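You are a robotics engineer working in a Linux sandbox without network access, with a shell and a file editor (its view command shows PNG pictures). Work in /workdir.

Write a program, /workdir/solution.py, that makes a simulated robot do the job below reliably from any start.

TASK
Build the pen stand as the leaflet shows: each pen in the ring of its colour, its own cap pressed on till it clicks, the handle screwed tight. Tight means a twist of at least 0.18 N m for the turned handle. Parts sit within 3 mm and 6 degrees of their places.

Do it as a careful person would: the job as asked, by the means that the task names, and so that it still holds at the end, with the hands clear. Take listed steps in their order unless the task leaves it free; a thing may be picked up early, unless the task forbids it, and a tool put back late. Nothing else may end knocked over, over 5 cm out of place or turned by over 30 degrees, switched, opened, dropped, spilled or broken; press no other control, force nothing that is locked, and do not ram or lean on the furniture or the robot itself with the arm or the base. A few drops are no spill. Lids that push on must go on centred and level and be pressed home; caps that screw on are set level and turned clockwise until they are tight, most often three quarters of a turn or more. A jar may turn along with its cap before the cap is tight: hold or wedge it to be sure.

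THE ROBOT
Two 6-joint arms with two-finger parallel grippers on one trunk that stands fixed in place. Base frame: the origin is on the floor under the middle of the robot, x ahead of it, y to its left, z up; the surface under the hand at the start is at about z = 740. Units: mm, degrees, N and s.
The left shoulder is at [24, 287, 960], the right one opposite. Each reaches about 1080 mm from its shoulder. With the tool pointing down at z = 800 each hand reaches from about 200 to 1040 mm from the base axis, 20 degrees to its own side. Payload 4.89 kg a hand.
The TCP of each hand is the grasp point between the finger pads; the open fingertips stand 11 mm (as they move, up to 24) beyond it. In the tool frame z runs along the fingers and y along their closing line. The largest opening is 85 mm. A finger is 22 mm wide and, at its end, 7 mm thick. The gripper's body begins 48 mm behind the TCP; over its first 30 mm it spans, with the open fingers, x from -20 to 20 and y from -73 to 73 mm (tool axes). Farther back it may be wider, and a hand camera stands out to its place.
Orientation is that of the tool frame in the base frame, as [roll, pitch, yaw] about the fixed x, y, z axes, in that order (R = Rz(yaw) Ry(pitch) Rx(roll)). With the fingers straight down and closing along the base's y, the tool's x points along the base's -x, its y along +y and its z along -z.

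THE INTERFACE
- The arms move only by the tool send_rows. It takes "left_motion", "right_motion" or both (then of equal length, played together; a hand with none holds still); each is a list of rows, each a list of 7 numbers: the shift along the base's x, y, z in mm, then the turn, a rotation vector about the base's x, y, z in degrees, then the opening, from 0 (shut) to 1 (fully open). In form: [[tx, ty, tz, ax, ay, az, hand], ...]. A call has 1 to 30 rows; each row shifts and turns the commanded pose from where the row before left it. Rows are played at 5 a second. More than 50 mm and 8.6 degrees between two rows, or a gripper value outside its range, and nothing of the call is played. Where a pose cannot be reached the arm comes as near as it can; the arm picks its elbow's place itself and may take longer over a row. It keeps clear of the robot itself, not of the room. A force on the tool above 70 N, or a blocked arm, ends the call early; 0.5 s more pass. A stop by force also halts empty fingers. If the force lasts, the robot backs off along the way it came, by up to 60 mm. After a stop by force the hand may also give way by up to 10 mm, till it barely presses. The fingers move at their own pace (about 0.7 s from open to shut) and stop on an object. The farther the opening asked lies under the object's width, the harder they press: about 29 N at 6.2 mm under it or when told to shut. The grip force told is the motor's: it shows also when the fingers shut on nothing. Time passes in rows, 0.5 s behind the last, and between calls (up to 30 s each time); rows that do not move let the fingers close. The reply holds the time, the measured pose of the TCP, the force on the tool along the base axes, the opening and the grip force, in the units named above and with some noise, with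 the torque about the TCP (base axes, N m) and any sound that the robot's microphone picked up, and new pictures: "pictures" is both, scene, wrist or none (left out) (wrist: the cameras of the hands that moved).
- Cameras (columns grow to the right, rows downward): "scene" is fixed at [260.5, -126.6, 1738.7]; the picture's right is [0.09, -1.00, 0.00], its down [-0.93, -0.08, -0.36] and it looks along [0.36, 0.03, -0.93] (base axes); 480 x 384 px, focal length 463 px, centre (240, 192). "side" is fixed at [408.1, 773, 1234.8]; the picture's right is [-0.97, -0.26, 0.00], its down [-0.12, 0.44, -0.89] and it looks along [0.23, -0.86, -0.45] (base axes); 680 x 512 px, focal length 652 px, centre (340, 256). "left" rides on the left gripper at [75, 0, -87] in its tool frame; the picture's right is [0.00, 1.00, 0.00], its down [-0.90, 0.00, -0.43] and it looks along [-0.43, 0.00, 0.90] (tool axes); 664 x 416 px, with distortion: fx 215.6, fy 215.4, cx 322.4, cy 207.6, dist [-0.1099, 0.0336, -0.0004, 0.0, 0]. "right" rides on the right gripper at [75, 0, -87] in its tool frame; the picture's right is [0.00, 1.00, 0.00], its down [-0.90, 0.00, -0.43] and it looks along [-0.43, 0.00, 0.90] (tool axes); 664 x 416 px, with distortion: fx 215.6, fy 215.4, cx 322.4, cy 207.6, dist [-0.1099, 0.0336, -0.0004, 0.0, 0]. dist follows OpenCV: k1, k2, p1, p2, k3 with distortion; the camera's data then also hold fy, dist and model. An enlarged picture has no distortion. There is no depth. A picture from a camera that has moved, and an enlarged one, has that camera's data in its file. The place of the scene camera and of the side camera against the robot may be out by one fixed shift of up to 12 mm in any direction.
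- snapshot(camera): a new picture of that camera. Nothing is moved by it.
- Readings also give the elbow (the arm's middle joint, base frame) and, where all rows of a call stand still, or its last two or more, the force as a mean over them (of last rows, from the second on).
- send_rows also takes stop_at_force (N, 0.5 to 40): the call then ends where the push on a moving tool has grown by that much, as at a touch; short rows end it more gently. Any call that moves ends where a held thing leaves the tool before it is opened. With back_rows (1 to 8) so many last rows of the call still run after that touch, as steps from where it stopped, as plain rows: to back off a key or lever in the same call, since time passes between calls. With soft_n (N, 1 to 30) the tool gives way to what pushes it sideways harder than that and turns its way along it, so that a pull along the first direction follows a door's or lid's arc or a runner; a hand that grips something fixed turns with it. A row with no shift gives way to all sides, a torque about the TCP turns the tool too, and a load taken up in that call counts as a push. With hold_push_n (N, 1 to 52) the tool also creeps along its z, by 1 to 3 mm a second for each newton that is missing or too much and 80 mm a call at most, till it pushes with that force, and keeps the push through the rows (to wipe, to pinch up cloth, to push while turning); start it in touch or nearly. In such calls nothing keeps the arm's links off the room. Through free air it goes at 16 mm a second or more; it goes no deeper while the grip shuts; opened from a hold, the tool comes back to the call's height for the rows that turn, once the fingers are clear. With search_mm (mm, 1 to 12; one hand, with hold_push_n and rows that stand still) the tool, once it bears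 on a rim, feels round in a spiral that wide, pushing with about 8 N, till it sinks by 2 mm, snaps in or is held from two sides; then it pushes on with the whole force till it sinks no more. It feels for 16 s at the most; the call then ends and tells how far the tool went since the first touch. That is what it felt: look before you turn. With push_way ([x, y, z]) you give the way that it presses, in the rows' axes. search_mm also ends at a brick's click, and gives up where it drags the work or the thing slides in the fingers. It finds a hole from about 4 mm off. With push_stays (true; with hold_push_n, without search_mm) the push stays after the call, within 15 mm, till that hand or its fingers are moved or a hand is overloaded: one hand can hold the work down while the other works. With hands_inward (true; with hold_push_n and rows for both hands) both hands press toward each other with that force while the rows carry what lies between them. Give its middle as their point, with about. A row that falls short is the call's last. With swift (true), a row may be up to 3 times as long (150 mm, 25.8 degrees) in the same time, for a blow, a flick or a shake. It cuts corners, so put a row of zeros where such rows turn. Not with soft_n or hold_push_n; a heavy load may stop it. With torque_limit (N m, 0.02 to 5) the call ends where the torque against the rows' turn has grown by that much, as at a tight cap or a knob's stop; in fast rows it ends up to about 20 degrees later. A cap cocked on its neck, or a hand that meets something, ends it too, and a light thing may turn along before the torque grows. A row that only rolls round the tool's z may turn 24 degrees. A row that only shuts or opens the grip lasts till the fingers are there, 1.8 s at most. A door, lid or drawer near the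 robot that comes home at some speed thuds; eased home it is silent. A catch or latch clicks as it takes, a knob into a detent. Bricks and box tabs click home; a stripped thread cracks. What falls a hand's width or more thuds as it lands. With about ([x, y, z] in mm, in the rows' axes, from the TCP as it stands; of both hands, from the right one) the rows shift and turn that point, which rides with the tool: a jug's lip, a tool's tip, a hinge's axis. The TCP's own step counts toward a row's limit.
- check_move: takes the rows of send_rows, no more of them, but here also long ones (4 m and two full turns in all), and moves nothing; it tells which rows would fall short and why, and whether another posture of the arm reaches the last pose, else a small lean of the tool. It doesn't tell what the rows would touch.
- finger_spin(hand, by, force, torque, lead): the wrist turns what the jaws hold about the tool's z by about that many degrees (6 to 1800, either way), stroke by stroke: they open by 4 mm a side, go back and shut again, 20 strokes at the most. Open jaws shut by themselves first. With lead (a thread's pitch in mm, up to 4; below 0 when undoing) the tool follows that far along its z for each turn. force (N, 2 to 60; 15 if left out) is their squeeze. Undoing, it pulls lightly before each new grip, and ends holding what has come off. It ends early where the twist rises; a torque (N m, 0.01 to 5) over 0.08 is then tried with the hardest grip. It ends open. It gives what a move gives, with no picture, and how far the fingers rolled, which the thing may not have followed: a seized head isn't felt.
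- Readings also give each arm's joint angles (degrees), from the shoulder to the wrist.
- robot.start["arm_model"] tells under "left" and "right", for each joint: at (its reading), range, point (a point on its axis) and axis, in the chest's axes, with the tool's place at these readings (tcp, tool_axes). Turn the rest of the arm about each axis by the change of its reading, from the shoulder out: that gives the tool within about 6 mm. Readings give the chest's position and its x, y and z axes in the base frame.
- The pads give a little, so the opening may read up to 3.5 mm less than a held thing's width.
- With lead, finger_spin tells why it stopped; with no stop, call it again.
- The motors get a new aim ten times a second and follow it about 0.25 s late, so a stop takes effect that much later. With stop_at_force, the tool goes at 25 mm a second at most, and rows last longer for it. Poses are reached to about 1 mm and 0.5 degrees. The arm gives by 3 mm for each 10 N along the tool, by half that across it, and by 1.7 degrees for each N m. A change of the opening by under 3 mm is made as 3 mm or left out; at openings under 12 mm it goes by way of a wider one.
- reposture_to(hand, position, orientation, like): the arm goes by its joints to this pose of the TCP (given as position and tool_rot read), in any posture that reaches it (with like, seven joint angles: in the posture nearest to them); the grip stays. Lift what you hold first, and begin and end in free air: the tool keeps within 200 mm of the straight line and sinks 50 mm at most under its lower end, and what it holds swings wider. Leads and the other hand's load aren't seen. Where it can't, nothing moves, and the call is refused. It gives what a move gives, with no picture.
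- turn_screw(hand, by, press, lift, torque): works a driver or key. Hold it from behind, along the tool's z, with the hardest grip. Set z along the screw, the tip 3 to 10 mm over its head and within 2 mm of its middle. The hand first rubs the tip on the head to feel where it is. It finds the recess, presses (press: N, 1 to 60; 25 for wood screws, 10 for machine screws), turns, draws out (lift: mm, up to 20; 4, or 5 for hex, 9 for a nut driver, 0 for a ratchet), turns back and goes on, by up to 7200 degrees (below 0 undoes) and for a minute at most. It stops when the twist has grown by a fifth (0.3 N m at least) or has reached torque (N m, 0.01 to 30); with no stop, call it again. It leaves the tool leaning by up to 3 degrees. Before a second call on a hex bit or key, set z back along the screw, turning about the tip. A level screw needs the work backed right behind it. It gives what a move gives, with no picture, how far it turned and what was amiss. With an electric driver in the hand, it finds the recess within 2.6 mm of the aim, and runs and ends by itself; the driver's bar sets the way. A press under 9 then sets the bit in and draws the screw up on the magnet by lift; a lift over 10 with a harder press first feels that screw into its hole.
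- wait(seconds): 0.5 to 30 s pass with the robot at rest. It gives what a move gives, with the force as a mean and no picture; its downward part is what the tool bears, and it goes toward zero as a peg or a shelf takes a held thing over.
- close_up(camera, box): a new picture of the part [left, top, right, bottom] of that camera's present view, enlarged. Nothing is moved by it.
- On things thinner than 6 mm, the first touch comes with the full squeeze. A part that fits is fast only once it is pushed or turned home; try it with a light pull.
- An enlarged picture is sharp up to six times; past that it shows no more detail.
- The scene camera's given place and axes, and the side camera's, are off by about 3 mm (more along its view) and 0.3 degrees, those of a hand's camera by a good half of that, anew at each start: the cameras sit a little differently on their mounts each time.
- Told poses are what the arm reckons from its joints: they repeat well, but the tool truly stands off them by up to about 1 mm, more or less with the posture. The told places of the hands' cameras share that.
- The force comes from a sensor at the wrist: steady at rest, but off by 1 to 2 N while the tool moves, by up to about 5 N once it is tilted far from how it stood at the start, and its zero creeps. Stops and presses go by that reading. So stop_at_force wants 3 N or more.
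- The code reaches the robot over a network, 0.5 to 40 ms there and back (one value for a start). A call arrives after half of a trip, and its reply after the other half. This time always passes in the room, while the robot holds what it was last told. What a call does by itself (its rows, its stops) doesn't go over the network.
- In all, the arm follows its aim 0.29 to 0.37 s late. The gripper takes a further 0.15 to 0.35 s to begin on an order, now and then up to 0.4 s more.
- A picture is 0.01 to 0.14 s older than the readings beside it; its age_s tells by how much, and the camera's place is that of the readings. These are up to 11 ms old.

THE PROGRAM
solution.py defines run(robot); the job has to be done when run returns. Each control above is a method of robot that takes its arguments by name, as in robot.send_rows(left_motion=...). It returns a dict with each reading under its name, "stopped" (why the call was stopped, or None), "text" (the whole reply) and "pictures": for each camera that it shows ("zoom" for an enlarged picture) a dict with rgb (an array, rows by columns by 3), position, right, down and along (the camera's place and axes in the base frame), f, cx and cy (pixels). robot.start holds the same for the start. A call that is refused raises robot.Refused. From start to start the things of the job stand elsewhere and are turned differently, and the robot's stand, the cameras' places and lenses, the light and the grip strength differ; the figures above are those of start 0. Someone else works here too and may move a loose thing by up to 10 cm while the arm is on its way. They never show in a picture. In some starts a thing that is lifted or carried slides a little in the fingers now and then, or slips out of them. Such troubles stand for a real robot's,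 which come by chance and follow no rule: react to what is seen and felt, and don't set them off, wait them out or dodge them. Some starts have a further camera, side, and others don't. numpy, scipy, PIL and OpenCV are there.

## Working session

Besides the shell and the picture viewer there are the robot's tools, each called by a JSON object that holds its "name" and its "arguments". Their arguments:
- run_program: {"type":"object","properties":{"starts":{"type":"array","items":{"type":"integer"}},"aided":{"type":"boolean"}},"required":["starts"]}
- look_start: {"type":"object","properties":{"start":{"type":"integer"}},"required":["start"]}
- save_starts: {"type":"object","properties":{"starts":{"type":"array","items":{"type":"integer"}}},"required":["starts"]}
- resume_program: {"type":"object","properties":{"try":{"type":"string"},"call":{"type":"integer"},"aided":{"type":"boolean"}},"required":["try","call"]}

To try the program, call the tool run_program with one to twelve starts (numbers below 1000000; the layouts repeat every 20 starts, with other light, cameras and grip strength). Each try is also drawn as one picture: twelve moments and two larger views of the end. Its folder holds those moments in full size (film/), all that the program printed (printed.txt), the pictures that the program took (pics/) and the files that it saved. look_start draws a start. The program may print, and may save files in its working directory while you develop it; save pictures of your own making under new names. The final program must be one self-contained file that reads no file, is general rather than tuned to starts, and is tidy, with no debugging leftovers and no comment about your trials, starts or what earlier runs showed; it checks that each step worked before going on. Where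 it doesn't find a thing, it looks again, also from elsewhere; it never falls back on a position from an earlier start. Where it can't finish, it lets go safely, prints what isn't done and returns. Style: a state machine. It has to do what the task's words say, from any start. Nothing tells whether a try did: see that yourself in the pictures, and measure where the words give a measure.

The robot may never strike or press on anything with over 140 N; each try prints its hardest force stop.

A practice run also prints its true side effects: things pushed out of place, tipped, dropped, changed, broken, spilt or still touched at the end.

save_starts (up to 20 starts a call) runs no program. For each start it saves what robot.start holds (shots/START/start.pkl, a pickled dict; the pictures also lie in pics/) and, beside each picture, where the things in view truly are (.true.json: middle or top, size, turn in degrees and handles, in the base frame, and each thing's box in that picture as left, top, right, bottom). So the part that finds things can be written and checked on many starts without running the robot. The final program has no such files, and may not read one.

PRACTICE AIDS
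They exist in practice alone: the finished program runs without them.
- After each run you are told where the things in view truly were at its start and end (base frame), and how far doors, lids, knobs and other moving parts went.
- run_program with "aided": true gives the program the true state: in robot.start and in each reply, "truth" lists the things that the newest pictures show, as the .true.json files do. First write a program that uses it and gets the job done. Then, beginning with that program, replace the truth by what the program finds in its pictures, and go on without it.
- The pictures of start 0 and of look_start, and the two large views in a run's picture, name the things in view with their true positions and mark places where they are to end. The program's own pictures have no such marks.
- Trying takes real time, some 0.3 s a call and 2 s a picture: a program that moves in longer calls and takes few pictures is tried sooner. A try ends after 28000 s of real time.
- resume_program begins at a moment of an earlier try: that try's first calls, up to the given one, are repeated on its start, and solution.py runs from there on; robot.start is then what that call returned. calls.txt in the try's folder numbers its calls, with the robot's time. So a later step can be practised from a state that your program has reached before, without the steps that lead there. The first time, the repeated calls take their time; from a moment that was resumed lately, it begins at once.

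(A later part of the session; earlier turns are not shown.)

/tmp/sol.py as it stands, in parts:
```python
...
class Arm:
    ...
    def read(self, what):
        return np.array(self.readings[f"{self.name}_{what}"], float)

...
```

```bash
cd /workdir; cp solution.py dev/stub.py; cat dev/stub.py; cat src/*.py > solution.py; python -c "import ast;ast.parse(open('solution.py').read())"; cat dev/run.py; cat src/45_part.py
```

```text
import sys; sys.path.insert(0,'/workdir/dev')
from run import go
def run(robot): go(robot)
"""dev: runs the job with logging"""
from b import *
import b,time,traceback
from wrap import Spy
Shape.__reduce__=lambda s:s.name.upper()
Shape.__module__='b'
def go(robot,resume=None,stop=None):
    s=Spy(robot); log=s.log
    if resume:
        j,name=pickle.load(open(resume,'rb')); j.rig.robot=s; j.rig.readings.update({k:v for k,v in robot.start.items() if k!='pictures'}); first=getattr(j,name); s.n=int(os.path.basename(resume).split('_')[0])
        for a in j.rig.arms:
            if a.lens and isinstance(a.lens['rgb'],tuple): a.lens['rgb']=np.zeros(a.lens['rgb'],np.uint8)
    else: j=Job(s); first=j.find_base
    f=lambda v:str(np.round(np.asarray(v,float),1).tolist()).replace(' ','')
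    def truth(p):
        for t in s.truth.values():
            q=true_part(t) if any(k in t['name'] for k in('pen','disc','sleeve')) else None
            if q is not None and str(q)==str(p): return q,t
        return None,None
    def err(p):
        q,t=truth(p)
        if q is None or p.centre is None: return ''
        a=angle(p.axis,q.axis); a=min(a,180-a) if p.shape is SLEEVE else a
        m=' mark %.1f'%wrap(bearing(p.mark)-t['yaw']-270,RING_STEP) if p.mark is not None else ''
        return f'err {f(p.centre-q.centre)} {a:.0f}deg'+m
    def patch(cls,name,after):
        fn=getattr(cls,name)
        def g(self,*a,**k):
            r=fn(self,*a,**k); after(self,r,*a,**k); return r
        setattr(cls,name,g)
    hol=lambda p,v:' hollow '+f([-9 if h is None else h*10 for h in (p.hollowness(v,1),p.hollowness(v,-1))]) if p.shape is CAP else ''
    patch(Scene,'update',lambda sc,r,v:(log('  update missing',*r,'|',*[f'{p}:{err(p)}' for p in sc.loose() if p.centre is not None and truth(p)[0] is not None and length(p.centre-truth(p)[0].centre)>5]),
        pickle.dump(dict(eyes={a.name:vars(a.eye) for a in j.rig.arms},base=vars(sc.base),names=sc.ring_names),open('state.pkl','wb')) if not os.path.exists('state.pkl') else 0))
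    patch(Scene,'study',lambda sc,r,p,v:r or log('  study',r,len(v),err(p),hol(p,v)))
    patch(Part,'orient',lambda p,r,v:log('  study',r,len(v),err(p),hol(p,v)))
    patch(Part,'hole_mark',lambda p,r,v:s.tag.startswith('turn_disc') and log('  mark %.1f clar %.1f'%(wrap(bearing(r[0])-j.scene.base.phase,RING_STEP),r[1])))
    patch(Scene,'shift_of',lambda sc,r,p,v:log('  shift',None if r is None else f(r),'cost %.1f open %.1f'%(j.grasp.cost,j.grasp.opening),'tilt %.0f'%angle(j.grasp.pose[1][:,2],-UP)))
    patch(Scene,'track_base',lambda sc,r,v,c:r or log('  base not tracked'))
    patch(Scene,'seek_base',lambda sc,r,v:r and log('  base moved',f(sc.base.centre),'%.1f'%sc.base.phase))
    def inpl(sc,r,p,v,*a):
        if a and not r: return
        if p.shape is DISC: m=p.hole_mark(v); log('  mark %.1f clar %.1f'%(wrap(bearing(m[0])-sc.base.phase,RING_STEP),m[1]))
        if not r or a or p.shape in(DISC,HANDLE): log('  in_place',r,p,err(sc.home(p)))
    patch(Scene,'in_place',inpl)
    ml=Job.measure_load
    def measure(self,v):
        a=self.arm; b4=a.load; e0=err(a.held()); r=ml(self,v)
        log('  load',a.load is not b4,'q%.2f'%a.load.quality(),'d',f(a.load.centre-b4.centre),'%.0fdeg'%angle(a.load.axis,b4.axis),'before',e0,'after',err(a.held()),hol(a.held(),v) if a.load.axis[2]<.8 else ''); return r
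    Job.measure_load=measure
    def felt(rig,r,arm,pose,*a,**k):
        d=arm.place-pose[0]
        if r or length(d)>1.5: log('  feel',r,f(d),'F',f(arm.read('force')))
    patch(Rig,'feel',felt)
    def called(rig,r,control,**k):
        t=r.get('text','')
        if 'heard' in t: log('  HEARD',t[t.index('heard')+6:].split('\n')[0][:60])
        if 'out of reach' in t: log('  REACH',t[t.index('out of reach'):].split('\n')[0][:160])
        if r.get('stopped') and 'stop_at_force' not in k: log('  STOP',control,str(r['stopped'])[:160])
        if control=='finger_spin': log('  spin',r.get('fingers rolled'),r.get('strokes'),f(j.arm.place-j.scene.base.centre))
    patch(Rig,'call',called)
    os.makedirs('states',exist_ok=True)
    class Stop(Exception): pass
    for name in 'find_base calibrate survey choose inspect pick set_aside hand_over insert turn_disc press screw release verify final_check recover give_up'.split():
        def make(name,fn):
            def state(self):
                s.tag=name+' '+str(self.part)
                r=self.rig.robot; self.rig.robot=None; lens=[a.lens for a in self.rig.arms]; self.rig.readings.pop('pictures',None)
                for a in self.rig.arms:
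                    if a.lens: a.lens=dict(a.lens,rgb=np.shape(a.lens['rgb']))
                if name in('survey','choose','pick','hand_over','insert','verify','final_check','recover','screw'):
                    import zlib; pickle.dump((self,name),open(f'states/{s.n}_{name}.pkl','wb'))
                self.rig.robot=r
                for a,l in zip(self.rig.arms,lens): a.lens=l
                if name not in('choose','release'): log(f"{name} {self.part if name!='survey' else ''}{' SHIFT' if self.shifting else ''} #{s.n} t{self.rig.readings['t']:.0f} r{time.time()-s.t0:.0f}")
                if stop and stop(self,name): raise Stop
                try: return fn(self)
                except Trouble as e: log('  TROUBLE',e); raise
            state.__name__=name; return state
        setattr(Job,name,make(name,getattr(Job,name)))
    j.find_base0=None
    try:
        if resume: j.find_base=getattr(j,first.__name__)
        j.run()
    except Stop: pass
    except Exception: log(traceback.format_exc()); raise
    finally: s.save()


# ------------------------------------------------------------------ the parts

class Shape:
    """A solid of revolution, made of convex pieces that are lists of (station, radius).

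    Stations run from the middle of the part towards its foot, the end that goes down.
    Painted pieces show the part's colour; the others are white or clear.
    """

    def __init__(self, name, painted, plain, seat, entry, grip, hold, width):
        self.name = name
        self.painted = [np.array(piece, float) for piece in painted]
        self.pieces = self.painted + [np.array(piece, float) for piece in plain]
        self.seat = seat    # level of the middle in the finished stand
        self.entry = entry  # level of the first thing that the foot meets on its way there
        self.hold = hold    # station of the pads' middle in a grip from the side
        self.grip = grip    # station of the fingertips in a grip from the top
        self.width = width  # what the fingers span in that grip
        self.top = min(piece[0, 0] for piece in self.pieces)
        self.foot = max(piece[-1, 0] for piece in self.pieces)
        self.skin = np.vstack([self.surface(piece) for piece in self.pieces])

    @staticmethod
    def surface(piece, step=0.7):
        corners = np.vstack([[piece[0, 0], 0], piece, [piece[-1, 0], 0]])
        points = []
        for a, b in zip(corners, corners[1:]):
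            for station, radius in np.linspace(a, b, int(length(b - a) / step) + 2):
                count = int(2 * np.pi * radius / step) + 1
                points.append(heading(np.arange(count) * 360 / count) * radius + UP * station)
        return np.vstack(points)

    def radius(self, station):
        """The radius of the painted body at a station."""
        return max(np.interp(station, *piece.T, left=0, right=0) for piece in self.painted)

    def spine(self):
        """Stations along the part, and how deep inside its painted outline each of them lies."""
        ends = np.array([piece[[0, -1], 0] for piece in self.painted if piece[:, 1].max() > 5])
        first, last = ends.min(), ends.max()
        stations = list(np.linspace(first + 5, last - 5, 7))
        depths = [min(self.radius(s), s - first, last - s) for s in stations]
        beyond = 1.5 * self.radius(0)
        return np.append(stations, [first - beyond, last + beyond]), np.append(depths, [0, 0])


SLEEVE = Shape("sleeve", [[(-20, 11.8), (20, 11.8)]], [],
               seat=19, entry=ROD_TOP, hold=11, grip=-2, width=23.5)
DISC = Shape("disc", [[(-8, 14), (8, 14)]], [[(8, 66), (13, 66)]],
             seat=52, entry=ROD_TOP, hold=0, grip=4, width=27.3)
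PEN = Shape("pen", [[(-27, 8), (61, 8)], [(-61, 1.2), (-59.5, 2.2), (-55, 2.7)]],
            [[(-55, 3.4), (-41, 6.6), (-27, 6.6)]],
            seat=48, entry=DISC_TOP, hold=12, grip=-7, width=16)
CAP = Shape("cap", [[(-20.2, 7.7), (-19, 8.6), (20.2, 8.6)]], [],
            seat=95.5, entry=NIB_TOP, hold=11, grip=-2, width=17.5)
HANDLE = Shape("handle", [[(-55, 10), (-49, 14), (-31.5, 14), (-24.5, 8)],
                          [(-24.5, 7.9), (29, 7.9)], [(29, 7.9), (41, 11), (55, 11)]], [],
               seat=115, entry=ROD_TOP, hold=0, grip=-29, width=27.3)
NIB = -57.5    # station of the middle of a pen's nib
VOTES = 1.6    # in how many views a standing pen has to show
HOLLOW = 0.26  # an end of a cap that is darker within by more than this is its mouth


class Part:
    """A part of the kit, with what is known of its pose."""

    def __init__(self, shape, colour="brown", centre=None, axis=None):
        self.shape, self.colour = shape, colour
        self.centre, self.axis = centre, axis
        self.mark = None  # for the disc: the direction of one of its holes
        self.held = False
        self.support = np.zeros((1, 2))
        self.misses = []  # places where close views did not show it
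        self.bumps = []   # points of fingertips that met something on their way to it

    def __str__(self):
        return self.shape.name if self.colour == "brown" else f"{self.colour} {self.shape.name}"

    def at(self, centre, axis):
        other = copy.copy(self)
        other.centre, other.axis = np.array(centre, float), unit(axis)
        return other

    def moved(self, shift, rotation):
        """The part after a rotation about the origin and then a shift."""
        other = self.at(rotation @ self.centre + shift, rotation @ self.axis)
        other.mark = None if self.mark is None else rotation @ self.mark
        return other

    def take_pose(self, other):
        self.centre, self.axis, self.mark = other.centre, other.axis, other.mark

    def reversed(self):
        return self.at(self.centre, -self.axis)

    def station(self, station):
        return self.centre + self.axis * station

    def credit(self, centres):
        """How far to trust a sign of the part at each place, after the misses there."""
        counts = sum(np.linalg.norm(centres - miss, axis=-1) < 20 for miss in self.misses)
        return 0.6 ** counts

    def standing(self):
        return self.axis[2] < -0.85

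    def skin(self, every=1):
        return self.centre + self.shape.skin[::every] @ np.array([*across(self.axis), self.axis])

    def rims(self, piece, grow=0.0):
        spokes = heading(np.arange(0, 360, 10))[:, :2] @ np.array(across(self.axis))
        stations = piece[:, 0].copy()
        stations[[0, -1]] += [-grow, grow]
        points = self.axis * stations[:, None, None] + spokes * (piece[:, 1, None, None] + grow)
        return self.centre + points.reshape(-1, 3)

    def solid(self):
        """The pieces that cannot be seen through."""
        return self.shape.painted if self.shape is DISC else self.shape.pieces

    def bounds(self, grow):
        return np.vstack([self.rims(piece, grow) for piece in self.solid()])

    def overlaps(self, view, points, grow, pieces=None):
        """Which of the points lie inside the part's outline in a view."""
        pixels = view.project(points)
        inside = np.zeros(pixels.shape[:-1], bool)
        for piece in self.solid() if pieces is None else pieces:
            hull = view.hull(self.rims(piece, grow))
            if len(hull) > 2:
                sides = np.roll(hull, -1, 0) - hull
                inward = np.column_stack([-sides[:, 1], sides[:, 0]])
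                inside |= np.all(pixels @ inward.T >= np.sum(hull * inward, 1), axis=-1)
        return inside

    def hides(self, view, points, grow):
        """Which of the points lie behind the part in a view."""
        spine = self.station(np.linspace(self.shape.top, self.shape.foot, 13)[:, None]) - view.place
        rays = points - view.place
        nearest = spine[np.argmax(rays @ unit(spine).T, axis=-1)]
        behind = np.linalg.norm(rays, axis=-1) > np.linalg.norm(nearest, axis=-1) - 16
        return behind & self.overlaps(view, points, grow)

    def outline(self, view, spacing=1.8):
        """Points of the part on its painted outline, and the outward normals in the picture."""
        points, normals = [], []
        for piece in self.shape.painted:
            rims = self.rims(piece)
            order = cv2.convexHull(np.float32(view.project(rims)), returnPoints=False)[:, 0]
            corners = rims[np.append(order, order[0])]
            sides = np.diff(view.project(corners), axis=0)
            run = np.append(0, np.cumsum(np.linalg.norm(sides, axis=1)))
            count = np.clip(run[-1] / view.scale(corners[0]) / spacing, 8, 200)
            marks = (np.arange(int(count)) + 0.5) * run[-1] / int(count)
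            spots = np.column_stack([np.interp(marks, run, c) for c in corners.T])
            sides = sides[np.clip(np.searchsorted(run, marks) - 1, 0, len(sides) - 1)]
            free = ~self.overlaps(view, spots, 0.8, [p for p in self.solid() if p is not piece])
            points.append(spots[free])
            normals.append(unit(sides[free, ::-1] * [1, -1]))
        return np.vstack(points), np.vstack(normals)

    def edges(self, view, reach, covers):
        """Outline points, their normals, pixels per mm, and how far out the real edge lies."""
        points, normals = self.outline(view)
        free = view.shows(view.project(points))
        stations = (points - self.centre) @ self.axis
        for end, station in ((-1, self.shape.painted[0][0, 0]), (1, self.shape.foot)):
            # An end face that is seen at a low angle mirrors the table, or lies in deep shade.
            facing = unit(view.place - self.station(station)) @ self.axis * end
            if 0 < facing < (0.75 if self.held else 0.5):
                free &= np.abs(stations - station) > 1.5
        if self.shape is PEN and self.standing() and not self.held:
            free &= stations < self.shape.foot - 30
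        for cover in covers:
            blocks = cover.overlaps if cover.colour == self.colour else cover.hides
            free &= ~blocks(view, points, 1.0)
        points, normals, stations = points[free], normals[free], stations[free]
        scale = view.scale(points)
        pixel = 4 / view.scale(self.centre)
        span = int(np.clip(2.5 * pixel, 5, 14))
        offsets = np.arange(-4 * reach - span - 4, 4 * reach + span + 5) / 4
        rays = (normals * scale[:, None])[:, None] * offsets[:, None]
        rgb = sample(view.smooth, view.project(points)[:, None] + rays)
        index, clean = steps_in(likeness(balanced_tones(rgb, view.eye.gains), self.colour), span)

        # Sheen pales the rim of a round part, so its true edge may lie beyond its colour.
        gap = int(np.clip(pixel, 1, 6))
        rgb = np.log(np.pad(rgb, ((0, 0), (gap, gap), (0, 0)), "edge") + 12)
        change = rgb[:, 2 * gap:] - rgb[:, :-2 * gap]
        change = np.linalg.norm(change - 0.5 * change.mean(-1, keepdims=True), axis=-1)
        beyond = np.arange(len(offsets)) - index[:, None]
        window = np.exp(-(beyond / np.where(beyond < 0, 3 + pixel, 10 + pixel)) ** 4)
        found = clean > 0.4
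        if self.shape is PEN and self.held:
            # Where sheen or the label takes all colour from a side, any sharp edge nearby will do.
            side = (stations > PEN.painted[0][0, 0] + 1) & (stations < PEN.foot - 1)
            window[~found] = np.exp(-(offsets / reach) ** 2)
            found |= side & (np.max(change * window, axis=1) > 0.1)
        change *= window
        change = np.maximum(change - 0.8 * change.max(1, keepdims=True), 0) + 1e-9
        change *= np.abs(np.arange(len(offsets)) - np.argmax(change, 1)[:, None]) <= 2 * gap
        return points, normals, scale, np.where(found, change @ offsets / change.sum(1), np.nan)

    def fitted(self, views, play=(10, 10, 10), tilt=(20, 20), axes=None, covers=()):
        """The part as the views show it, starting from its present pose.

        play and tilt tell how far it may have shifted along and turned about the axes
        given. The result's support tells for each view how many outline points met an
        edge, and of how many.
        """
        axes = np.eye(3) if axes is None else axes
        first = frame(self.axis, axes[:, 0] if abs(axes[:, 0] @ self.axis) < 0.8 else axes[:, 2])
        pivots = first[:, :2].T
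        spread = np.concatenate([play, tilt, [0.25], np.repeat([v.doubt for v in views], 2)])
        state, part = np.zeros(len(spread)), self
        for reach in (7, 5, 3, 2, 2):
            slopes, misses, shares = [], [], []
            for number, view in enumerate(views):
                points, normals, scale, out = part.edges(view, reach, covers)
                moves = [np.tile(a, (len(points), 1)) for a in axes.T]
                moves += [np.cross(np.radians(p), points - part.centre) for p in pivots]
                block = np.zeros((len(points), len(state)))
                for column, move in enumerate(moves):
                    drift = view.project(points + move) - view.project(points)
                    block[:, column] = np.sum(drift * normals, 1) / scale
                block[:, 5] = 1
                block[:, 6 + 2 * number:8 + 2 * number] = normals
                noise = 0.35 + 0.7 / scale
                miss = out - block[:, 5:] @ state[5:]
                shares.append((np.sum(np.abs(miss) < 1.5 * noise), len(miss)))
                limit = np.maximum(1.5 * noise, 0.6 * (reach - 2))
                weight = np.nan_to_num(1 / noise / np.sqrt(1 + (miss / limit) ** 4))
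                slopes.append(block * weight[:, None])
                misses.append(np.nan_to_num(miss) * weight)
            state += np.linalg.lstsq(np.vstack([*slopes, np.diag(1 / spread)]),
                                     np.concatenate([*misses, -state / spread]), rcond=None)[0]
            part = self.at(self.centre + axes @ state[:3], turn(state[3:5] @ pivots) @ self.axis)
        part.support = np.array(shares)
        return part

    def quality(self):
        """The share of the outline that the views bear out."""
        met, sought = self.support.sum(0)
        return met / max(sought, 20 * len(self.support) ** 0.5)

    def hollowness(self, views, end):
        """How much darker an end face is within than at its rim, or None if no view shows it."""
        ratios = []
        for view in views:
            if unit(view.place - self.station(end * self.shape.foot)) @ self.axis * end < 0.2:
                continue
            part = self.fitted([view], (0.5, 0.5, 0.5), (1, 1))
            face = part.station(end * self.shape.foot)
            near, side, _ = frame(part.axis, view.place - face).T

            def light(radius, bearings):
                spots = face + radius * heading(bearings)[:, :2] @ np.array([side, near])
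                return np.log(np.median(sample(view.smooth, view.project(spots)), axis=0) + 8)

            if part.quality() > 0.5:
                within = light(4.0, np.arange(0, 360, 15))
                ratios.append(min(np.max(light(7.3, b + np.arange(-20, 21, 5)) - within)
                                  for b in (0, 180)))
        return float(np.mean(ratios)) if ratios else None

    def hole_mark(self, views):
        """The direction of one of the disc's holes, and how clear that answer is."""
        first, second, _ = frame(-self.axis, X).T
        phases = np.arange(100) * RING_STEP / 100
        plane = np.array([first, second])
        holes = heading(phases[:, None] + RING_STEP * np.arange(7))[..., :2] @ plane * RING_CIRCLE
        spokes = heading(np.arange(0, 360, 15))[:, :2] @ plane
        score = np.zeros(len(phases))
        for view in views:
            middles = self.station(10.5) + holes[:, :, None]
            within, around = (np.log(sample(view.smooth, view.project(middles + r * spokes)) + 12)
                              for r in (7.0, 10.5))
            contrast = np.linalg.norm(np.median(around - within, axis=2), axis=-1)
            seen = view.shows(view.project(middles[:, :, 0]))
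            score += np.sum(np.minimum(contrast, 0.12) * seen, axis=1)
        score -= np.median(score)
        offsets = wrap(phases - phases[np.argmax(score)], RING_STEP)
        weights = np.maximum(score - 0.5 * score.max(), 0) * (np.abs(offsets) < 8) + 1e-9
        phase = phases[np.argmax(score)] + np.average(offsets, weights=weights)
        rival = max(score[np.abs(offsets) > 10].max(), 0.02)
        return heading(phase)[:2] @ plane, float(score.max() / rival)

    def orient(self, views):
        """Finds where a disc has its holes and a cap its mouth. Tells whether that is sure."""
        if self.shape is DISC:
            self.mark, clarity = self.hole_mark(views)
            return clarity > 4
        if self.shape is CAP:
            sign = sum(end * np.clip(hollow - HOLLOW, -0.2, 0.2) for end in (1, -1)
                       if (hollow := self.hollowness(views, end)) is not None)
            if sign < 0:
                self.axis = -self.axis
            return abs(sign) > 0.08
        return True


def depth_map(view, colour, blanks):
    """The least and the most pixels from the edge of the colour's patches, negative outside.

    Where the view is blocked or blanked out, the map holds NaN.
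    """
    known = view.without(blanks)
    mask = np.uint8(view.mask(colour) > 0.45) * known
    mask = cv2.morphologyEx(mask, cv2.MORPH_CLOSE, np.ones((3, 3), np.uint8))
    for contour in cv2.findContours(mask, cv2.RETR_EXTERNAL, cv2.CHAIN_APPROX_SIMPLE)[0]:
        if colour == "brown" and cv2.contourArea(contour) < 1500:
            cv2.drawContours(mask, [contour], 0, 1, -1)
    least, most, outside = (np.minimum(cv2.distanceTransform(image, cv2.DIST_L2, 5), 200)
                            for image in (mask, mask | (1 - known), 1 - mask))
    depth = np.dstack([least - outside, most - outside])
    depth[known == 0] = np.nan
    return depth


def likely_poses(part, views, blanks, relief, ways):
    """Rough poses at which the part would cover patches of its colour, the likeliest first.

    Each comes with its match, from 0 to 1, and with the views that show it best.
    """
    maps = [depth_map(view, part.colour, blanks) for view in views]
    seeds, levels = [np.zeros((0, 3))], relief.heights.min() + np.arange(8, 98, 4)
    for view, depth in zip(views, maps):
        depth = np.nan_to_num(depth[..., 0])
        pixels = np.argwhere((depth > 1.5) & (depth >= cv2.dilate(depth, np.ones((3, 3))) - 0.6))
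        pixels = pixels[np.unique(pixels // 3 @ [1000, 1], return_index=True)[1], ::-1]
        if len(pixels):
            points = view.on_level(pixels, levels[:, None, None])
            seeds.append(points[relief.spans(points) & (relief.gaps(points) > 3)
                                & (relief.gaps(points, 8.0) < part.shape.foot + 6)])
    seeds = np.vstack(seeds)
    seeds = seeds[np.unique(np.rint(seeds / 3) @ [1e6, 1e3, 1], return_index=True)[1]]

    def matches(middles, offsets, depths):
        """How well the points lie as deep in the colour as they should: by view, and in all."""
        fits, weights = [], []
        for view, depth in zip(views, maps):
            scale = view.scale(middles)
            least, most = np.moveaxis(sample(depth, view.project(middles + offsets)), -1, 0)
            gap = np.maximum(0.7 * (least / scale - depths), (depths - most / scale) * (depths > 0))
            weight = np.minimum(scale, 1.0) * np.isfinite(gap)
            fit = (depths > 0) - np.clip(np.nan_to_num(gap) / 9, 0, 1)
            fits.append(np.sum(weight * fit, -1))
            weights.append(np.sum(weight * (depths > 0), -1))
        return np.array(fits), np.sum(fits, 0) / (np.sum(weights, 0) + 1.2 * np.sum(depths > 0))

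    _, match = matches(seeds[:, None], 0, np.array([part.shape.radius(0)]))
    chosen = []
    while len(chosen) < 250 and len(match) and match.max() > 0.15:
        near = np.flatnonzero(np.linalg.norm(seeds - seeds[np.argmax(match)], axis=1) < 20)
        chosen += [i for i in near[np.argsort(-match[near])[:25]] if match[i] > 0.15]
        match[near] = 0
    if not chosen:
        return
    seeds = seeds[chosen]
    stations, depths = part.shape.spine()
    fits, match = matches(seeds[:, None, None], ways[:, None] * stations[:, None], depths)
    while match.max() > 0.2:
        seed, way = np.unravel_index(np.argmax(match), match.shape)
        order = np.argsort(-fits[:, seed, way])[:4]
        yield (match[seed, way], part.at(seeds[seed], ways[way]),
               [views[i] for i in order if fits[i, seed, way] > 0.5])
        near = np.linalg.norm(seeds - seeds[seed], axis=1) < 14
        match[np.ix_(near, ways @ ways[way] > 0.7)] = 0


def nib_rays(view, colour, z):
    """Rays to the patches of a colour that would have the size of a nib at a level."""
    mask = np.uint8(view.mask(colour) > 0.5) * view.open
    _, _, stats, middles = cv2.connectedComponentsWithStats(mask)
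    stats, middles = stats[1:], middles[1:]
    if not len(middles):
        return np.zeros((0, 3))
    areas = stats[:, cv2.CC_STAT_AREA] / view.scale(view.on_level(middles, z)) ** 2
    solid = sample(view.mask(colour), middles) > 0.6
    return view.rays(middles)[(areas > 5) & (areas < 70) & solid]


def find_nib(views, colour, near, reach):
    """The middle of a nib within reach of a point, if two views agree on one."""
    rays = [nib_rays(view, colour, near[2]) for view in views]
    places = np.vstack([np.tile(view.place, (len(r), 1)) for view, r in zip(views, rays)])
    numbers, rays = np.repeat(np.arange(len(views)), [len(r) for r in rays]), np.vstack(rays)
    squares = np.eye(3) - rays[:, :, None] * rays[:, None]
    feet = np.einsum("nij,nj->ni", squares, places)
    first, second = np.nonzero(np.triu((rays @ rays.T < 0.95) & (numbers[:, None] != numbers)))
    points = np.linalg.solve(squares[first] + squares[second],
                             (feet[first] + feet[second])[..., None])[..., 0]
    points = points[np.all(np.abs(points - near) < reach, axis=1)]
    misses = np.linalg.norm(np.einsum("nij,pj->pni", squares, points) - feet, axis=-1)
    if not len(points):
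        return None
    met = misses[np.argmax(np.sum(np.maximum(1 - (misses / 2.5) ** 2, 0), axis=1))] < 2.5
    if len(set(numbers[met])) < 2:
        return None
    return np.linalg.solve(squares[met].sum(0), feet[met].sum(0))
```

{"name": "run_program", "arguments": {"starts": [100,102,118,103]}}

```text
start 100: the program ran to its end; ended at 1182 s after 632 calls; force stops 0; side effects: none; picture: runs/024_start100/film.png
truly, at the start (base frame, mm): wooden sleeve middle [686.0, 106.0, 771.0], turned 100.0 degrees; clear guide disc middle [756.0, 290.0, 761.0], turned 4.0 degrees; red paint pen middle [595.0, 139.0, 812.0], turned -90.0 degrees; orange paint pen middle [775.0, 115.0, 812.0], turned -90.0 degrees; yellow paint pen middle [595.0, 280.0, 812.0], turned -90.0 degrees; green paint pen middle [720.0, 115.0, 812.0], turned -90.0 degrees; blue paint pen middle [595.0, 186.0, 812.0], turned -90.0 degrees; purple paint pen middle [595.0, 92.0, 812.0], turned -90.0 degrees; pink paint pen middle [595.0, 233.0, 812.0], turned -90.0 degrees; red pen cap middle [741.0, -145.0, 759.0], turned 22.0 degrees; orange pen cap middle [487.0, -151.0, 748.0], turned 157.0 degrees; yellow pen cap middle [638.0, -141.0, 759.0], turned 27.0 degrees; green pen cap middle [587.0, -398.0, 748.0], turned -38.0 degrees; blue pen cap middle [636.0, -301.0, 759.0], turned -117.0 degrees; purple pen cap middle [688.0, -295.0, 759.0], turned -103.0 degrees; pink pen cap middle [775.0, -326.0, 759.0], turned -38.0 degrees
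truly, at the end (base frame, mm): wooden sleeve middle [650.0, -20.0, 795.0], turned 111.0 degrees; clear guide disc middle [650.0, -20.0, 825.0], turned 12.0 degrees; red paint pen middle [600.0, -20.0, 824.0], turned -30.0 degrees; orange paint pen middle [619.0, -59.0, 824.0], turned -120.0 degrees; yellow paint pen middle [661.0, -69.0, 824.0], turned -31.0 degrees; green paint pen middle [695.0, -42.0, 824.0], turned -80.0 degrees; blue paint pen middle [696.0, 2.0, 824.0], turned -91.0 degrees; purple paint pen middle [662.0, 28.0, 824.0], turned -100.0 degrees; pink paint pen middle [620.0, 19.0, 824.0], turned -74.0 degrees; red pen cap middle [600.0, -20.0, 872.0], turned -180.0 degrees; orange pen cap middle [619.0, -59.0, 872.0], turned 143.0 degrees; yellow pen cap middle [661.0, -69.0, 872.0], turned 180.0 degrees; green pen cap middle [695.0, -42.0, 872.0], turned 36.0 degrees; blue pen cap middle [696.0, 2.0, 872.0], turned 180.0 degrees; purple pen cap middle [662.0, 28.0, 872.0], turned -179.0 degrees; pink pen cap middle [620.0, 19.0, 872.0], turned 179.0 degrees
the sleeve is in its place
the disc is in its place
the red pen is in its place
the orange pen is in its place
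the yellow pen is in its place
the green pen is in its place
the blue pen is in its place
the purple pen is in its place
the pink pen is in its place
the red cap is in its place
the orange cap is in its place
the yellow cap is in its place
hand_over: the right arm was stopped: stopped in row 18 (right hand): the held thing left the tool; the commanded pose is now the measured one
the blue cap is in its place
the purple cap is in its place
the pink cap is in its place
the green cap is in its place
the handle is in its place
the pen stand is built

start 102: the program ran to its end; ended at 1134 s after 603 calls; force stops 0; side effects: none; picture: runs/024_start102/film.png
truly, at the start (base frame, mm): wooden sleeve middle [630.0, -171.0, 771.0], turned 160.0 degrees; clear guide disc middle [706.0, 272.0, 761.0], turned -3.0 degrees; red paint pen middle [545.0, 189.0, 812.0], turned -90.0 degrees; orange paint pen middle [725.0, 165.0, 812.0], turned -90.0 degrees; yellow paint pen middle [545.0, 330.0, 812.0], turned -90.0 degrees; green paint pen middle [670.0, 165.0, 812.0], turned -90.0 degrees; blue paint pen middle [545.0, 236.0, 812.0], turned -90.0 degrees; purple paint pen middle [545.0, 142.0, 812.0], turned -90.0 degrees; pink paint pen middle [545.0, 283.0, 812.0], turned -90.0 degrees; red pen cap middle [749.0, -229.0, 759.0], turned 30.0 degrees; orange pen cap middle [531.0, -116.0, 759.0], turned 38.0 degrees; yellow pen cap middle [472.0, -210.0, 748.0], turned 9.0 degrees; green pen cap middle [564.0, -268.0, 759.0], turned -45.0 degrees; blue pen cap middle [593.0, -84.0, 759.0], turned -40.0 degrees; purple pen cap middle [649.0, -307.0, 759.0], turned 122.0 degrees; pink pen cap middle [683.0, -112.0, 759.0], turned 136.0 degrees
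truly, at the end (base frame, mm): wooden sleeve middle [600.0, 30.0, 795.0], turned 159.0 degrees; clear guide disc middle [600.0, 29.0, 825.0], turned 12.0 degrees; red paint pen middle [549.0, 30.0, 824.0], turned -31.0 degrees; orange paint pen middle [567.0, -9.0, 824.0], turned -110.0 degrees; yellow paint pen middle [610.0, -19.0, 824.0], turned -31.0 degrees; green paint pen middle [644.0, 7.0, 824.0], turned -81.0 degrees; blue paint pen middle [645.0, 51.0, 824.0], turned -94.0 degrees; purple paint pen middle [611.0, 79.0, 824.0], turned -100.0 degrees; pink paint pen middle [569.0, 70.0, 824.0], turned -60.0 degrees; red pen cap middle [549.0, 30.0, 872.0], turned -180.0 degrees; orange pen cap middle [567.0, -9.0, 872.0], turned 178.0 degrees; yellow pen cap middle [610.0, -19.0, 872.0], turned 1.0 degrees; green pen cap middle [644.0, 7.0, 872.0], turned 178.0 degrees; blue pen cap middle [645.0, 51.0, 872.0], turned 177.0 degrees; purple pen cap middle [611.0, 79.0, 872.0], turned 180.0 degrees; pink pen cap middle [569.0, 70.0, 872.0], turned -159.0 degrees
the sleeve is in its place
the disc is in its place
the red pen is in its place
the orange pen is in its place
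the yellow pen is in its place
the green pen is in its place
the blue pen is in its place
the purple pen is in its place
the pink pen is in its place
the red cap is in its place
the orange cap is in its place
the yellow cap is in its place
the green cap is in its place
the blue cap is in its place
the purple cap is in its place
the pink cap is in its place
the handle is in its place
the pen stand is built

start 118: the program ran to its end; ended at 1365 s after 738 calls; force stops 0; side effects: none; picture: runs/024_start118/film.png
truly, at the start (base frame, mm): wooden sleeve middle [482.0, -260.0, 751.0], turned 85.0 degrees; clear guide disc middle [658.0, 295.0, 761.0], turned -60.0 degrees; red paint pen middle [545.0, 139.0, 812.0], turned -90.0 degrees; orange paint pen middle [725.0, 115.0, 812.0], turned -90.0 degrees; yellow paint pen middle [545.0, 280.0, 812.0], turned -90.0 degrees; green paint pen middle [670.0, 115.0, 812.0], turned -90.0 degrees; blue paint pen middle [545.0, 186.0, 812.0], turned -90.0 degrees; purple paint pen middle [545.0, 92.0, 812.0], turned -90.0 degrees; pink paint pen middle [545.0, 233.0, 812.0], turned -90.0 degrees; red pen cap middle [580.0, 102.0, 759.0], turned -6.0 degrees; orange pen cap middle [691.0, -352.0, 759.0], turned -66.0 degrees; yellow pen cap middle [779.0, -289.0, 748.0], turned -173.0 degrees; green pen cap middle [478.0, -346.0, 748.0], turned 168.0 degrees; blue pen cap middle [684.0, -255.0, 759.0], turned -90.0 degrees; purple pen cap middle [602.0, -301.0, 759.0], turned -85.0 degrees; pink pen cap middle [492.0, 120.0, 755.0], turned 112.0 degrees
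truly, at the end (base frame, mm): wooden sleeve middle [600.0, -20.0, 795.0], turned 108.0 degrees; clear guide disc middle [600.0, -20.0, 825.0], turned -39.0 degrees; red paint pen middle [549.0, -20.0, 824.0], turned -30.0 degrees; orange paint pen middle [570.0, -59.0, 824.0], turned -120.0 degrees; yellow paint pen middle [612.0, -69.0, 824.0], turned -30.0 degrees; green paint pen middle [645.0, -42.0, 824.0], turned -80.0 degrees; blue paint pen middle [645.0, 1.0, 824.0], turned -90.0 degrees; purple paint pen middle [611.0, 29.0, 824.0], turned -100.0 degrees; pink paint pen middle [569.0, 19.0, 824.0], turned -60.0 degrees; red pen cap middle [580.0, 102.0, 759.0], turned -6.0 degrees; orange pen cap middle [570.0, -59.0, 872.0], turned 179.0 degrees; yellow pen cap middle [612.0, -69.0, 872.0], turned 36.0 degrees; green pen cap middle [645.0, -42.0, 872.0], turned -35.0 degrees; blue pen cap middle [645.0, 1.0, 872.0], turned -178.0 degrees; purple pen cap middle [611.0, 29.0, 872.0], turned -180.0 degrees; pink pen cap middle [569.0, 19.0, 872.0], turned -18.0 degrees
the sleeve is in its place
the disc is in its place
the red pen is in its place
the orange pen is in its place
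the yellow pen is in its place
the green pen is in its place
the blue pen is in its place
the purple pen is in its place
the pink pen is in its place
the orange cap is in its place
the yellow cap is in its place
the green cap is in its place
hand_over: the blue cap is the wrong way round
the purple cap is in its place
the pink cap is in its place
the blue cap is in its place
pick: the fingers met something on their way to the red cap
inspect: the fingers have no room at the red cap
pick: the fingers met something on their way to the red cap
inspect: the fingers have no room at the red cap
pick: the fingers met something on their way to the red cap
inspect: the fingers have no room at the red cap
not done: red cap, handle

start 103: the program ran to its end; ended at 1109 s after 611 calls; force stops 0; side effects: none; picture: runs/024_start103/film.png
truly, at the start (base frame, mm): wooden sleeve middle [655.0, -177.0, 771.0], turned -119.0 degrees; clear guide disc middle [652.0, 374.0, 761.0], turned 160.0 degrees; red paint pen middle [495.0, 239.0, 812.0], turned -90.0 degrees; orange paint pen middle [675.0, 215.0, 812.0], turned -90.0 degrees; yellow paint pen middle [495.0, 380.0, 812.0], turned -90.0 degrees; green paint pen middle [620.0, 215.0, 812.0], turned -90.0 degrees; blue paint pen middle [495.0, 286.0, 812.0], turned -90.0 degrees; purple paint pen middle [495.0, 192.0, 812.0], turned -90.0 degrees; pink paint pen middle [495.0, 333.0, 812.0], turned -90.0 degrees; red pen cap middle [445.0, -145.0, 756.0], turned -100.0 degrees; orange pen cap middle [568.0, -248.0, 759.0], turned -168.0 degrees; yellow pen cap middle [700.0, -183.0, 759.0], turned -96.0 degrees; green pen cap middle [439.0, -249.0, 755.0], turned 81.0 degrees; blue pen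 cap middle [728.0, -159.0, 748.0], turned 4.0 degrees; purple pen cap middle [662.0, -107.0, 759.0], turned 12.0 degrees; pink pen cap middle [477.0, -59.0, 759.0], turned 161.0 degrees
truly, at the end (base frame, mm): wooden sleeve middle [551.0, 80.0, 795.0], turned -114.0 degrees; clear guide disc middle [551.0, 80.0, 825.0], turned 172.0 degrees; red paint pen middle [500.0, 76.0, 824.0], turned -25.0 degrees; orange paint pen middle [522.0, 38.0, 824.0], turned -114.0 degrees; yellow paint pen middle [566.0, 33.0, 824.0], turned -24.0 degrees; green paint pen middle [597.0, 62.0, 824.0], turned -76.0 degrees; blue paint pen middle [593.0, 106.0, 824.0], turned -87.0 degrees; purple paint pen middle [557.0, 130.0, 824.0], turned -94.0 degrees; pink paint pen middle [516.0, 116.0, 824.0], turned -55.0 degrees; red pen cap middle [500.0, 76.0, 872.0], turned -171.0 degrees; orange pen cap middle [522.0, 38.0, 872.0], turned 165.0 degrees; yellow pen cap middle [566.0, 33.0, 872.0], turned -157.0 degrees; green pen cap middle [597.0, 62.0, 872.0], turned -169.0 degrees; blue pen cap middle [593.0, 106.0, 872.0], turned -66.0 degrees; purple pen cap middle [557.0, 130.0, 872.0], turned -176.0 degrees; pink pen cap middle [516.0, 116.0, 872.0], turned -176.0 degrees
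the sleeve is in its place
the disc is in its place
the red pen is in its place
the orange pen is in its place
the yellow pen is in its place
the green pen is in its place
the blue pen is in its place
the purple pen is in its place
the pink pen is in its place
the red cap is in its place
the orange cap is in its place
the yellow cap is in its place
the green cap is in its place
the blue cap is in its place
hand_over: the right arm was stopped: stopped in row 20 (right hand): the held thing left the tool; the commanded pose is now the measured one
the pink cap is in its place
the purple cap is in its place
the handle is in its place
the pen stand is built
```

```bash
cd /workdir; cat dev/b.py; cat src/28_hand.py; ls runs/023_start18/states | sort -n | head -80 | tr '\n' ' '; cat dev/t3.py
```

```text
"""dev: loads the program's source files as one module"""
import glob,json,pickle,sys,os
_src=''.join(open(f).read() for f in sorted(glob.glob('/workdir/src/*.py')))
os.makedirs('/tmp/ps',exist_ok=True); _fn='/tmp/ps/ps%d.py'%os.getpid(); open(_fn,'w').write(_src)
exec(compile(_src,_fn,'exec'))
def shot_truth(S):
    T={}
    for f in glob.glob(f'/workdir/shots/{S}/pics/*.true.json'):
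        j=json.load(open(f)); L=j if isinstance(j,list) else j.get('things',j)
        for t in L: T[t['name']]=t
    return T
def mont(ims,cols,out='/workdir/v/a.png',w=None,h=None,tags=None):
    w=w or max(i.shape[1] for i in ims); h=h or int(max(i.shape[0]*w/i.shape[1] for i in ims)); o=[]
    for k,i in enumerate(ims):
        if i.ndim==2: i=np.dstack([i]*3)
        if i.dtype!=np.uint8: i=np.uint8(np.clip(i*255.,0,255))
        sc=min(w/i.shape[1],h/i.shape[0]); j=cv2.resize(i,None,fx=sc,fy=sc,interpolation=cv2.INTER_AREA if sc<1 else cv2.INTER_LINEAR)[:h,:w]
        c=np.zeros((h,w,3),np.uint8); c[:j.shape[0],:j.shape[1]]=j
        if tags: cv2.putText(c,str(tags[k]),(4,14),0,.45,(255,255,255),1)
        o.append(c)
    o+=[o[0]*0]*(-len(o)%cols)
    cv2.imwrite(out,np.vstack([np.hstack(o[i:i+cols]) for i in range(0,len(o),cols)])[:,:,::-1])
np.set_printoptions(precision=2,suppress=True,linewidth=170)
def load(run):
    if not os.path.isdir(run): run=sorted(glob.glob(f'/workdir/runs/{run}'))[-1]
    L=pickle.load(open(run+'/log.pkl','rb'))
    for e in L: e['pic']['rgb']=cv2.imdecode(e['pic']['rgb'],-1)
    return L
def calibrated(run):
    """loads a survey run with calibrated cameras"""
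    L=load(run); eyes={n:Eye() for n in ('left','right','scene')}
    for e in L: e['v']=View(e['pic'],eyes[e['cam']])
    _,B,ph=spot_base(L[0]['v'],775); out={}
    for n in ('left','right'):
        vs=[e['v'] for e in L if e['tag']=='cal' and e['cam']==n]
        out[n]=Base(B,ph).fitted(vs,calibrate=True); names,eyes[n].gains=name_rings(np.median([out[n].ring_colours(v) for v in vs],0))
    mid=(out['left'].centre+out['right'].centre)/2
    for n in out: eyes[n].offset=mid-out[n].centre
    for e in L:
        e['v'].correct(); c=e['cam']; st=e['state']
        if c!='scene':
            r,p,y=st[c+'_tool_rot']; e['v'].leave_out_hand(np.array(st[c+'_position'])+eyes[c].offset,turn(UP*y)@turn(Y*p)@turn(X*r),st[c+'_grip_width'])
    return L,eyes,Base(mid,(out['left'].phase+out['right'].phase)/2),out

def paint(v,extra=('brown',)):
    im=np.zeros(v.rgb.shape,np.float32)+v.rgb.mean(-1,keepdims=True)*.25
    pal=dict(RING_RGB,brown=(200,200,200),wood=(90,80,40),white=(0,200,200))
    for c in (*COLOURS,*extra):
        m=v.mask(c)[...,None]; im=im*(1-m)+m*np.minimum(np.array(pal[c])*1.27,255)
    return im.astype(np.uint8)
def rect(v,o,ex,ey,xr,yr,s=4,grid=10,lab=20):
    xs=np.arange(xr[0]*s,xr[1]*s)/s; ys=np.arange(yr[1]*s,yr[0]*s,-1)/s
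    P=np.array(o,float)+xs[None,:,None]*np.array(ex,float)+ys[:,None,None]*np.array(ey,float)
    im=sample(v.rgb,v.project(P)).copy()
    if grid:
        o2=im.copy()
        for x in range(int(np.ceil(xr[0]/grid))*grid,xr[1],grid): cv2.line(o2,(int((x-xr[0])*s),0),(int((x-xr[0])*s),len(ys)),(255,255,255),1)
        for y in range(int(np.ceil(yr[0]/grid))*grid,yr[1],grid): cv2.line(o2,(0,int((yr[1]-y)*s)),(len(xs),int((yr[1]-y)*s)),(255,255,255),1)
        im=cv2.addWeighted(im,.8,o2,.2,0)
        for x in range(int(np.ceil(xr[0]/lab))*lab,xr[1],lab): cv2.putText(im,str(x),(int((x-xr[0])*s)+1,10),0,.35,(0,0,255),1)
        for y in range(int(np.ceil(yr[0]/lab))*lab,yr[1],lab): cv2.putText(im,str(y),(0,int((yr[1]-y)*s)-1),0,.35,(0,0,255),1)
    return im
def stack(ims,out='/workdir/v/a.png'):
    w=max(i.shape[1] for i in ims); cv2.imwrite(out,np.vstack([np.pad(i,((0,3),(0,w-i.shape[1]),(0,0))) for i in ims])[:,:,::-1])

def true_part(t):
    n=t['name']; sh=CAP if 'cap' in n else PEN if 'pen' in n else DISC if 'disc' in n else SLEEVE
    p=Part(sh,n.split()[0] if sh in(CAP,PEN) else 'brown'); k=np.radians(t.get('tilt',0))
    a=heading(t['yaw']+90.)*np.sin(k)-UP*np.cos(k)
    return p.at(np.array(t['centre'])-(a*2.5 if sh is DISC else 0),a)
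def draw(v,parts,im=None,col=(0,255,255)):
    im=v.rgb.copy() if im is None else im
    for p in parts:
        P,_=p.outline(v)
        for u in v.project(P): cv2.circle(im,(int(round(u[0]*8)),int(round(u[1]*8))),6,col,-1,cv2.LINE_AA,3)
    return im

def surveyed(run):
    """loads a run with its calibration"""
    if not os.path.isdir(run): run=sorted(glob.glob(f'/workdir/runs/{run}'))[-1]
    L=load(run); st=pickle.load(open(run+'/state.pkl','rb')); eyes={n:Eye() for n in ('left','right','scene')}
    for n,d in st['eyes'].items(): vars(eyes[n]).update(d)
    for e in L:
        c=e['cam']; s=e['state']; e['v']=View(e['pic'],eyes[c]); e['pose']={}
        for h in('left','right'):
            r,p,y=s[h+'_tool_rot']; e['pose'][h]=np.array(s[h+'_position'])+eyes[h].offset,turn(UP*y)@turn(Y*p)@turn(X*r)
        if c!='scene': e['v'].leave_out_hand(*e['pose'][c],s[c+'_grip_width'])
    sc=Scene(Base(**st['base'])); sc.ring_names=st['names']
    return L,sc,int(run.split('start')[-1]),st
SURVEYS=sorted(glob.glob('/workdir/runs/01[67]_start*'))
Shape.__reduce__=lambda s:s.name.upper()
def job_at(run,pat,k=-1):
    d=sorted(glob.glob(f'/workdir/runs/{run}'))[-1]
    f=sorted(glob.glob(f'{d}/states/{pat}.pkl'),key=lambda p:int(os.path.basename(p).split('_')[0]))[k]
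    return pickle.load(open(f,'rb'))[0],int(os.path.basename(f).split('_')[0])
def view_of(j,e):
    j.rig.readings.update(e['state']); a=[a for a in j.rig.arms if a.name==e['cam']][0]
    v=a.view(e['pic']); o=j.rig.other(a); v.leave_out_hand(*o.pose,o.width); v.n=e['n']; return v
def true_of(e,p):
    for t in e['truth'].values():
        if any(k in t['name'] for k in('pen','disc','sleeve')) and str(true_part(t))==str(p): return true_part(t)
def dots(v,p,covers=(),im=None,reach=2):
    im=v.rgb.copy() if im is None else im; pts,nr,scl,out=p.edges(v,reach,covers)
    for q,o in zip(v.project(pts),out): cv2.circle(im,tuple(np.int32(q)),2,(0,255,0) if abs(o)<1 else (255,0,0),-1)
    return im


# ------------------------------------------------------------------ the gripper

def tip_reach(width):
    """How far the fingertips stand beyond the TCP at an opening."""
    return float(np.sqrt(57.5 ** 2 - (width / 2 - 5.7) ** 2) - 33)


def block(*ranges, step):
    lines = [np.linspace(low, high, int(np.ceil((high - low) / step)) + 1) for low, high in ranges]
    return np.array(list(itertools.product(*lines)), float)


@functools.lru_cache(maxsize=None)
def hand_pieces(width):
    """Points in the tool's axes: both pads, both linkages and the palm, then all the rest."""
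    tip, inner = tip_reach(width), width / 2
    pad = block((-11, 11), (inner, inner + 7.5), (tip - 36, tip), step=3.8)
    link = []
    for z in np.arange(tip - 36, -92, -6):
        outer = np.interp(-z, [36 - tip, 49 - tip, 66, 88], [inner + 8.5, inner + 32, 70, 73])
        half = 14.5 if z > tip - 41 else 19.5
        link.append(block((-half, half), (min(inner, 70 + z), outer), (z, z), step=7))
    link = np.vstack(link)
    palm = block((-20, 20), (-30, 30), (-90, -50), step=14)
    rims = [radius * heading(np.arange(0, 360, 12)) + UP * z for radius, z in
            ((25, -92), (38, -96), (38, -120), (45, -150), (60, -180), (60, -230), (60, -280))]
    camera = block((-54, 100), (-16, 16), (-122, -88), step=11)
    return pad, pad * [1, -1, 1], link, link * [1, -1, 1], palm, np.vstack([*rims, camera])


def hand_points(width):
    return np.vstack(hand_pieces(int(round(width))))


def fingertips(width):
    tip = block((-11, 11), (width / 2, width / 2 + 7.5), (tip_reach(width),) * 2, step=1)
    return np.vstack([tip, tip * [1, -1, 1]])
29_survey.pkl 52_choose.pkl 56_pick.pkl 61_hand_over.pkl 71_insert.pkl 81_verify.pkl 84_choose.pkl 89_pick.pkl 94_insert.pkl 105_verify.pkl 108_choose.pkl 113_pick.pkl 123_choose.pkl 127_pick.pkl 137_choose.pkl 142_pick.pkl 150_pick.pkl 156_insert.pkl 165_verify.pkl 168_choose.pkl 173_pick.pkl 179_insert.pkl 190_verify.pkl 193_choose.pkl 197_pick.pkl 203_insert.pkl 214_verify.pkl 217_choose.pkl 222_pick.pkl 228_insert.pkl 239_verify.pkl 242_choose.pkl 246_pick.pkl 252_insert.pkl 263_verify.pkl 266_choose.pkl 270_pick.pkl 275_insert.pkl 286_verify.pkl 289_choose.pkl 293_pick.pkl 299_insert.pkl 310_verify.pkl 313_choose.pkl 318_pick.pkl 323_hand_over.pkl 334_insert.pkl 345_verify.pkl 348_choose.pkl 353_pick.pkl 358_hand_over.pkl 370_insert.pkl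 381_verify.pkl 384_choose.pkl 389_pick.pkl 395_hand_over.pkl 407_insert.pkl 420_verify.pkl 423_choose.pkl 428_pick.pkl 433_hand_over.pkl 444_insert.pkl 457_verify.pkl 460_choose.pkl 465_pick.pkl 475_choose.pkl 479_pick.pkl 484_hand_over.pkl 495_insert.pkl 508_verify.pkl 511_choose.pkl 518_pick.pkl 524_hand_over.pkl 534_insert.pkl 545_verify.pkl 548_choose.pkl 553_recover.pkl 556_survey.pkl 578_choose.pkl 582_recover.pkl # planner on true layouts
from b import *
import time
L,sc0,S,st=surveyed('016_start1')
class R: pass
for S in range(20):
    T=shot_truth(S); B=np.array(T['purple paint pen']['centre'])+[55,-112,0]; B[2]=775.4
    sc=Scene(Base(B,0)); sc.ring_names=COLOURS; sc.tray=np.array([B[0]+30,B[1],B[2]-25,0]); sc.leaflet=np.array([B[0]+190,B[1],B[2]-36,0])
    tp={str(p):p for p in map(true_part,T.values())}
    for p in sc.parts:
        if str(p) in tp: p.take_pose(tp[str(p)])
    pl=Planner(None,sc); t=time.time()
    h=pl.hemmed_in(); t=time.time()-t
    print(S,'%.1fs'%t,'sleeve %.1f disc %.1f'%tuple(pl.grasp_cost(p,sc.others()) for p in sc.parts[:2]),'pens',np.round([pl.grasp_cost(p,sc.others()) for p in sc.steps[2]],1),'hemmed',*['%s %.1f'%(p.colour,pl.grasp_cost(p,sc.others(),True)) for p in h])
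```

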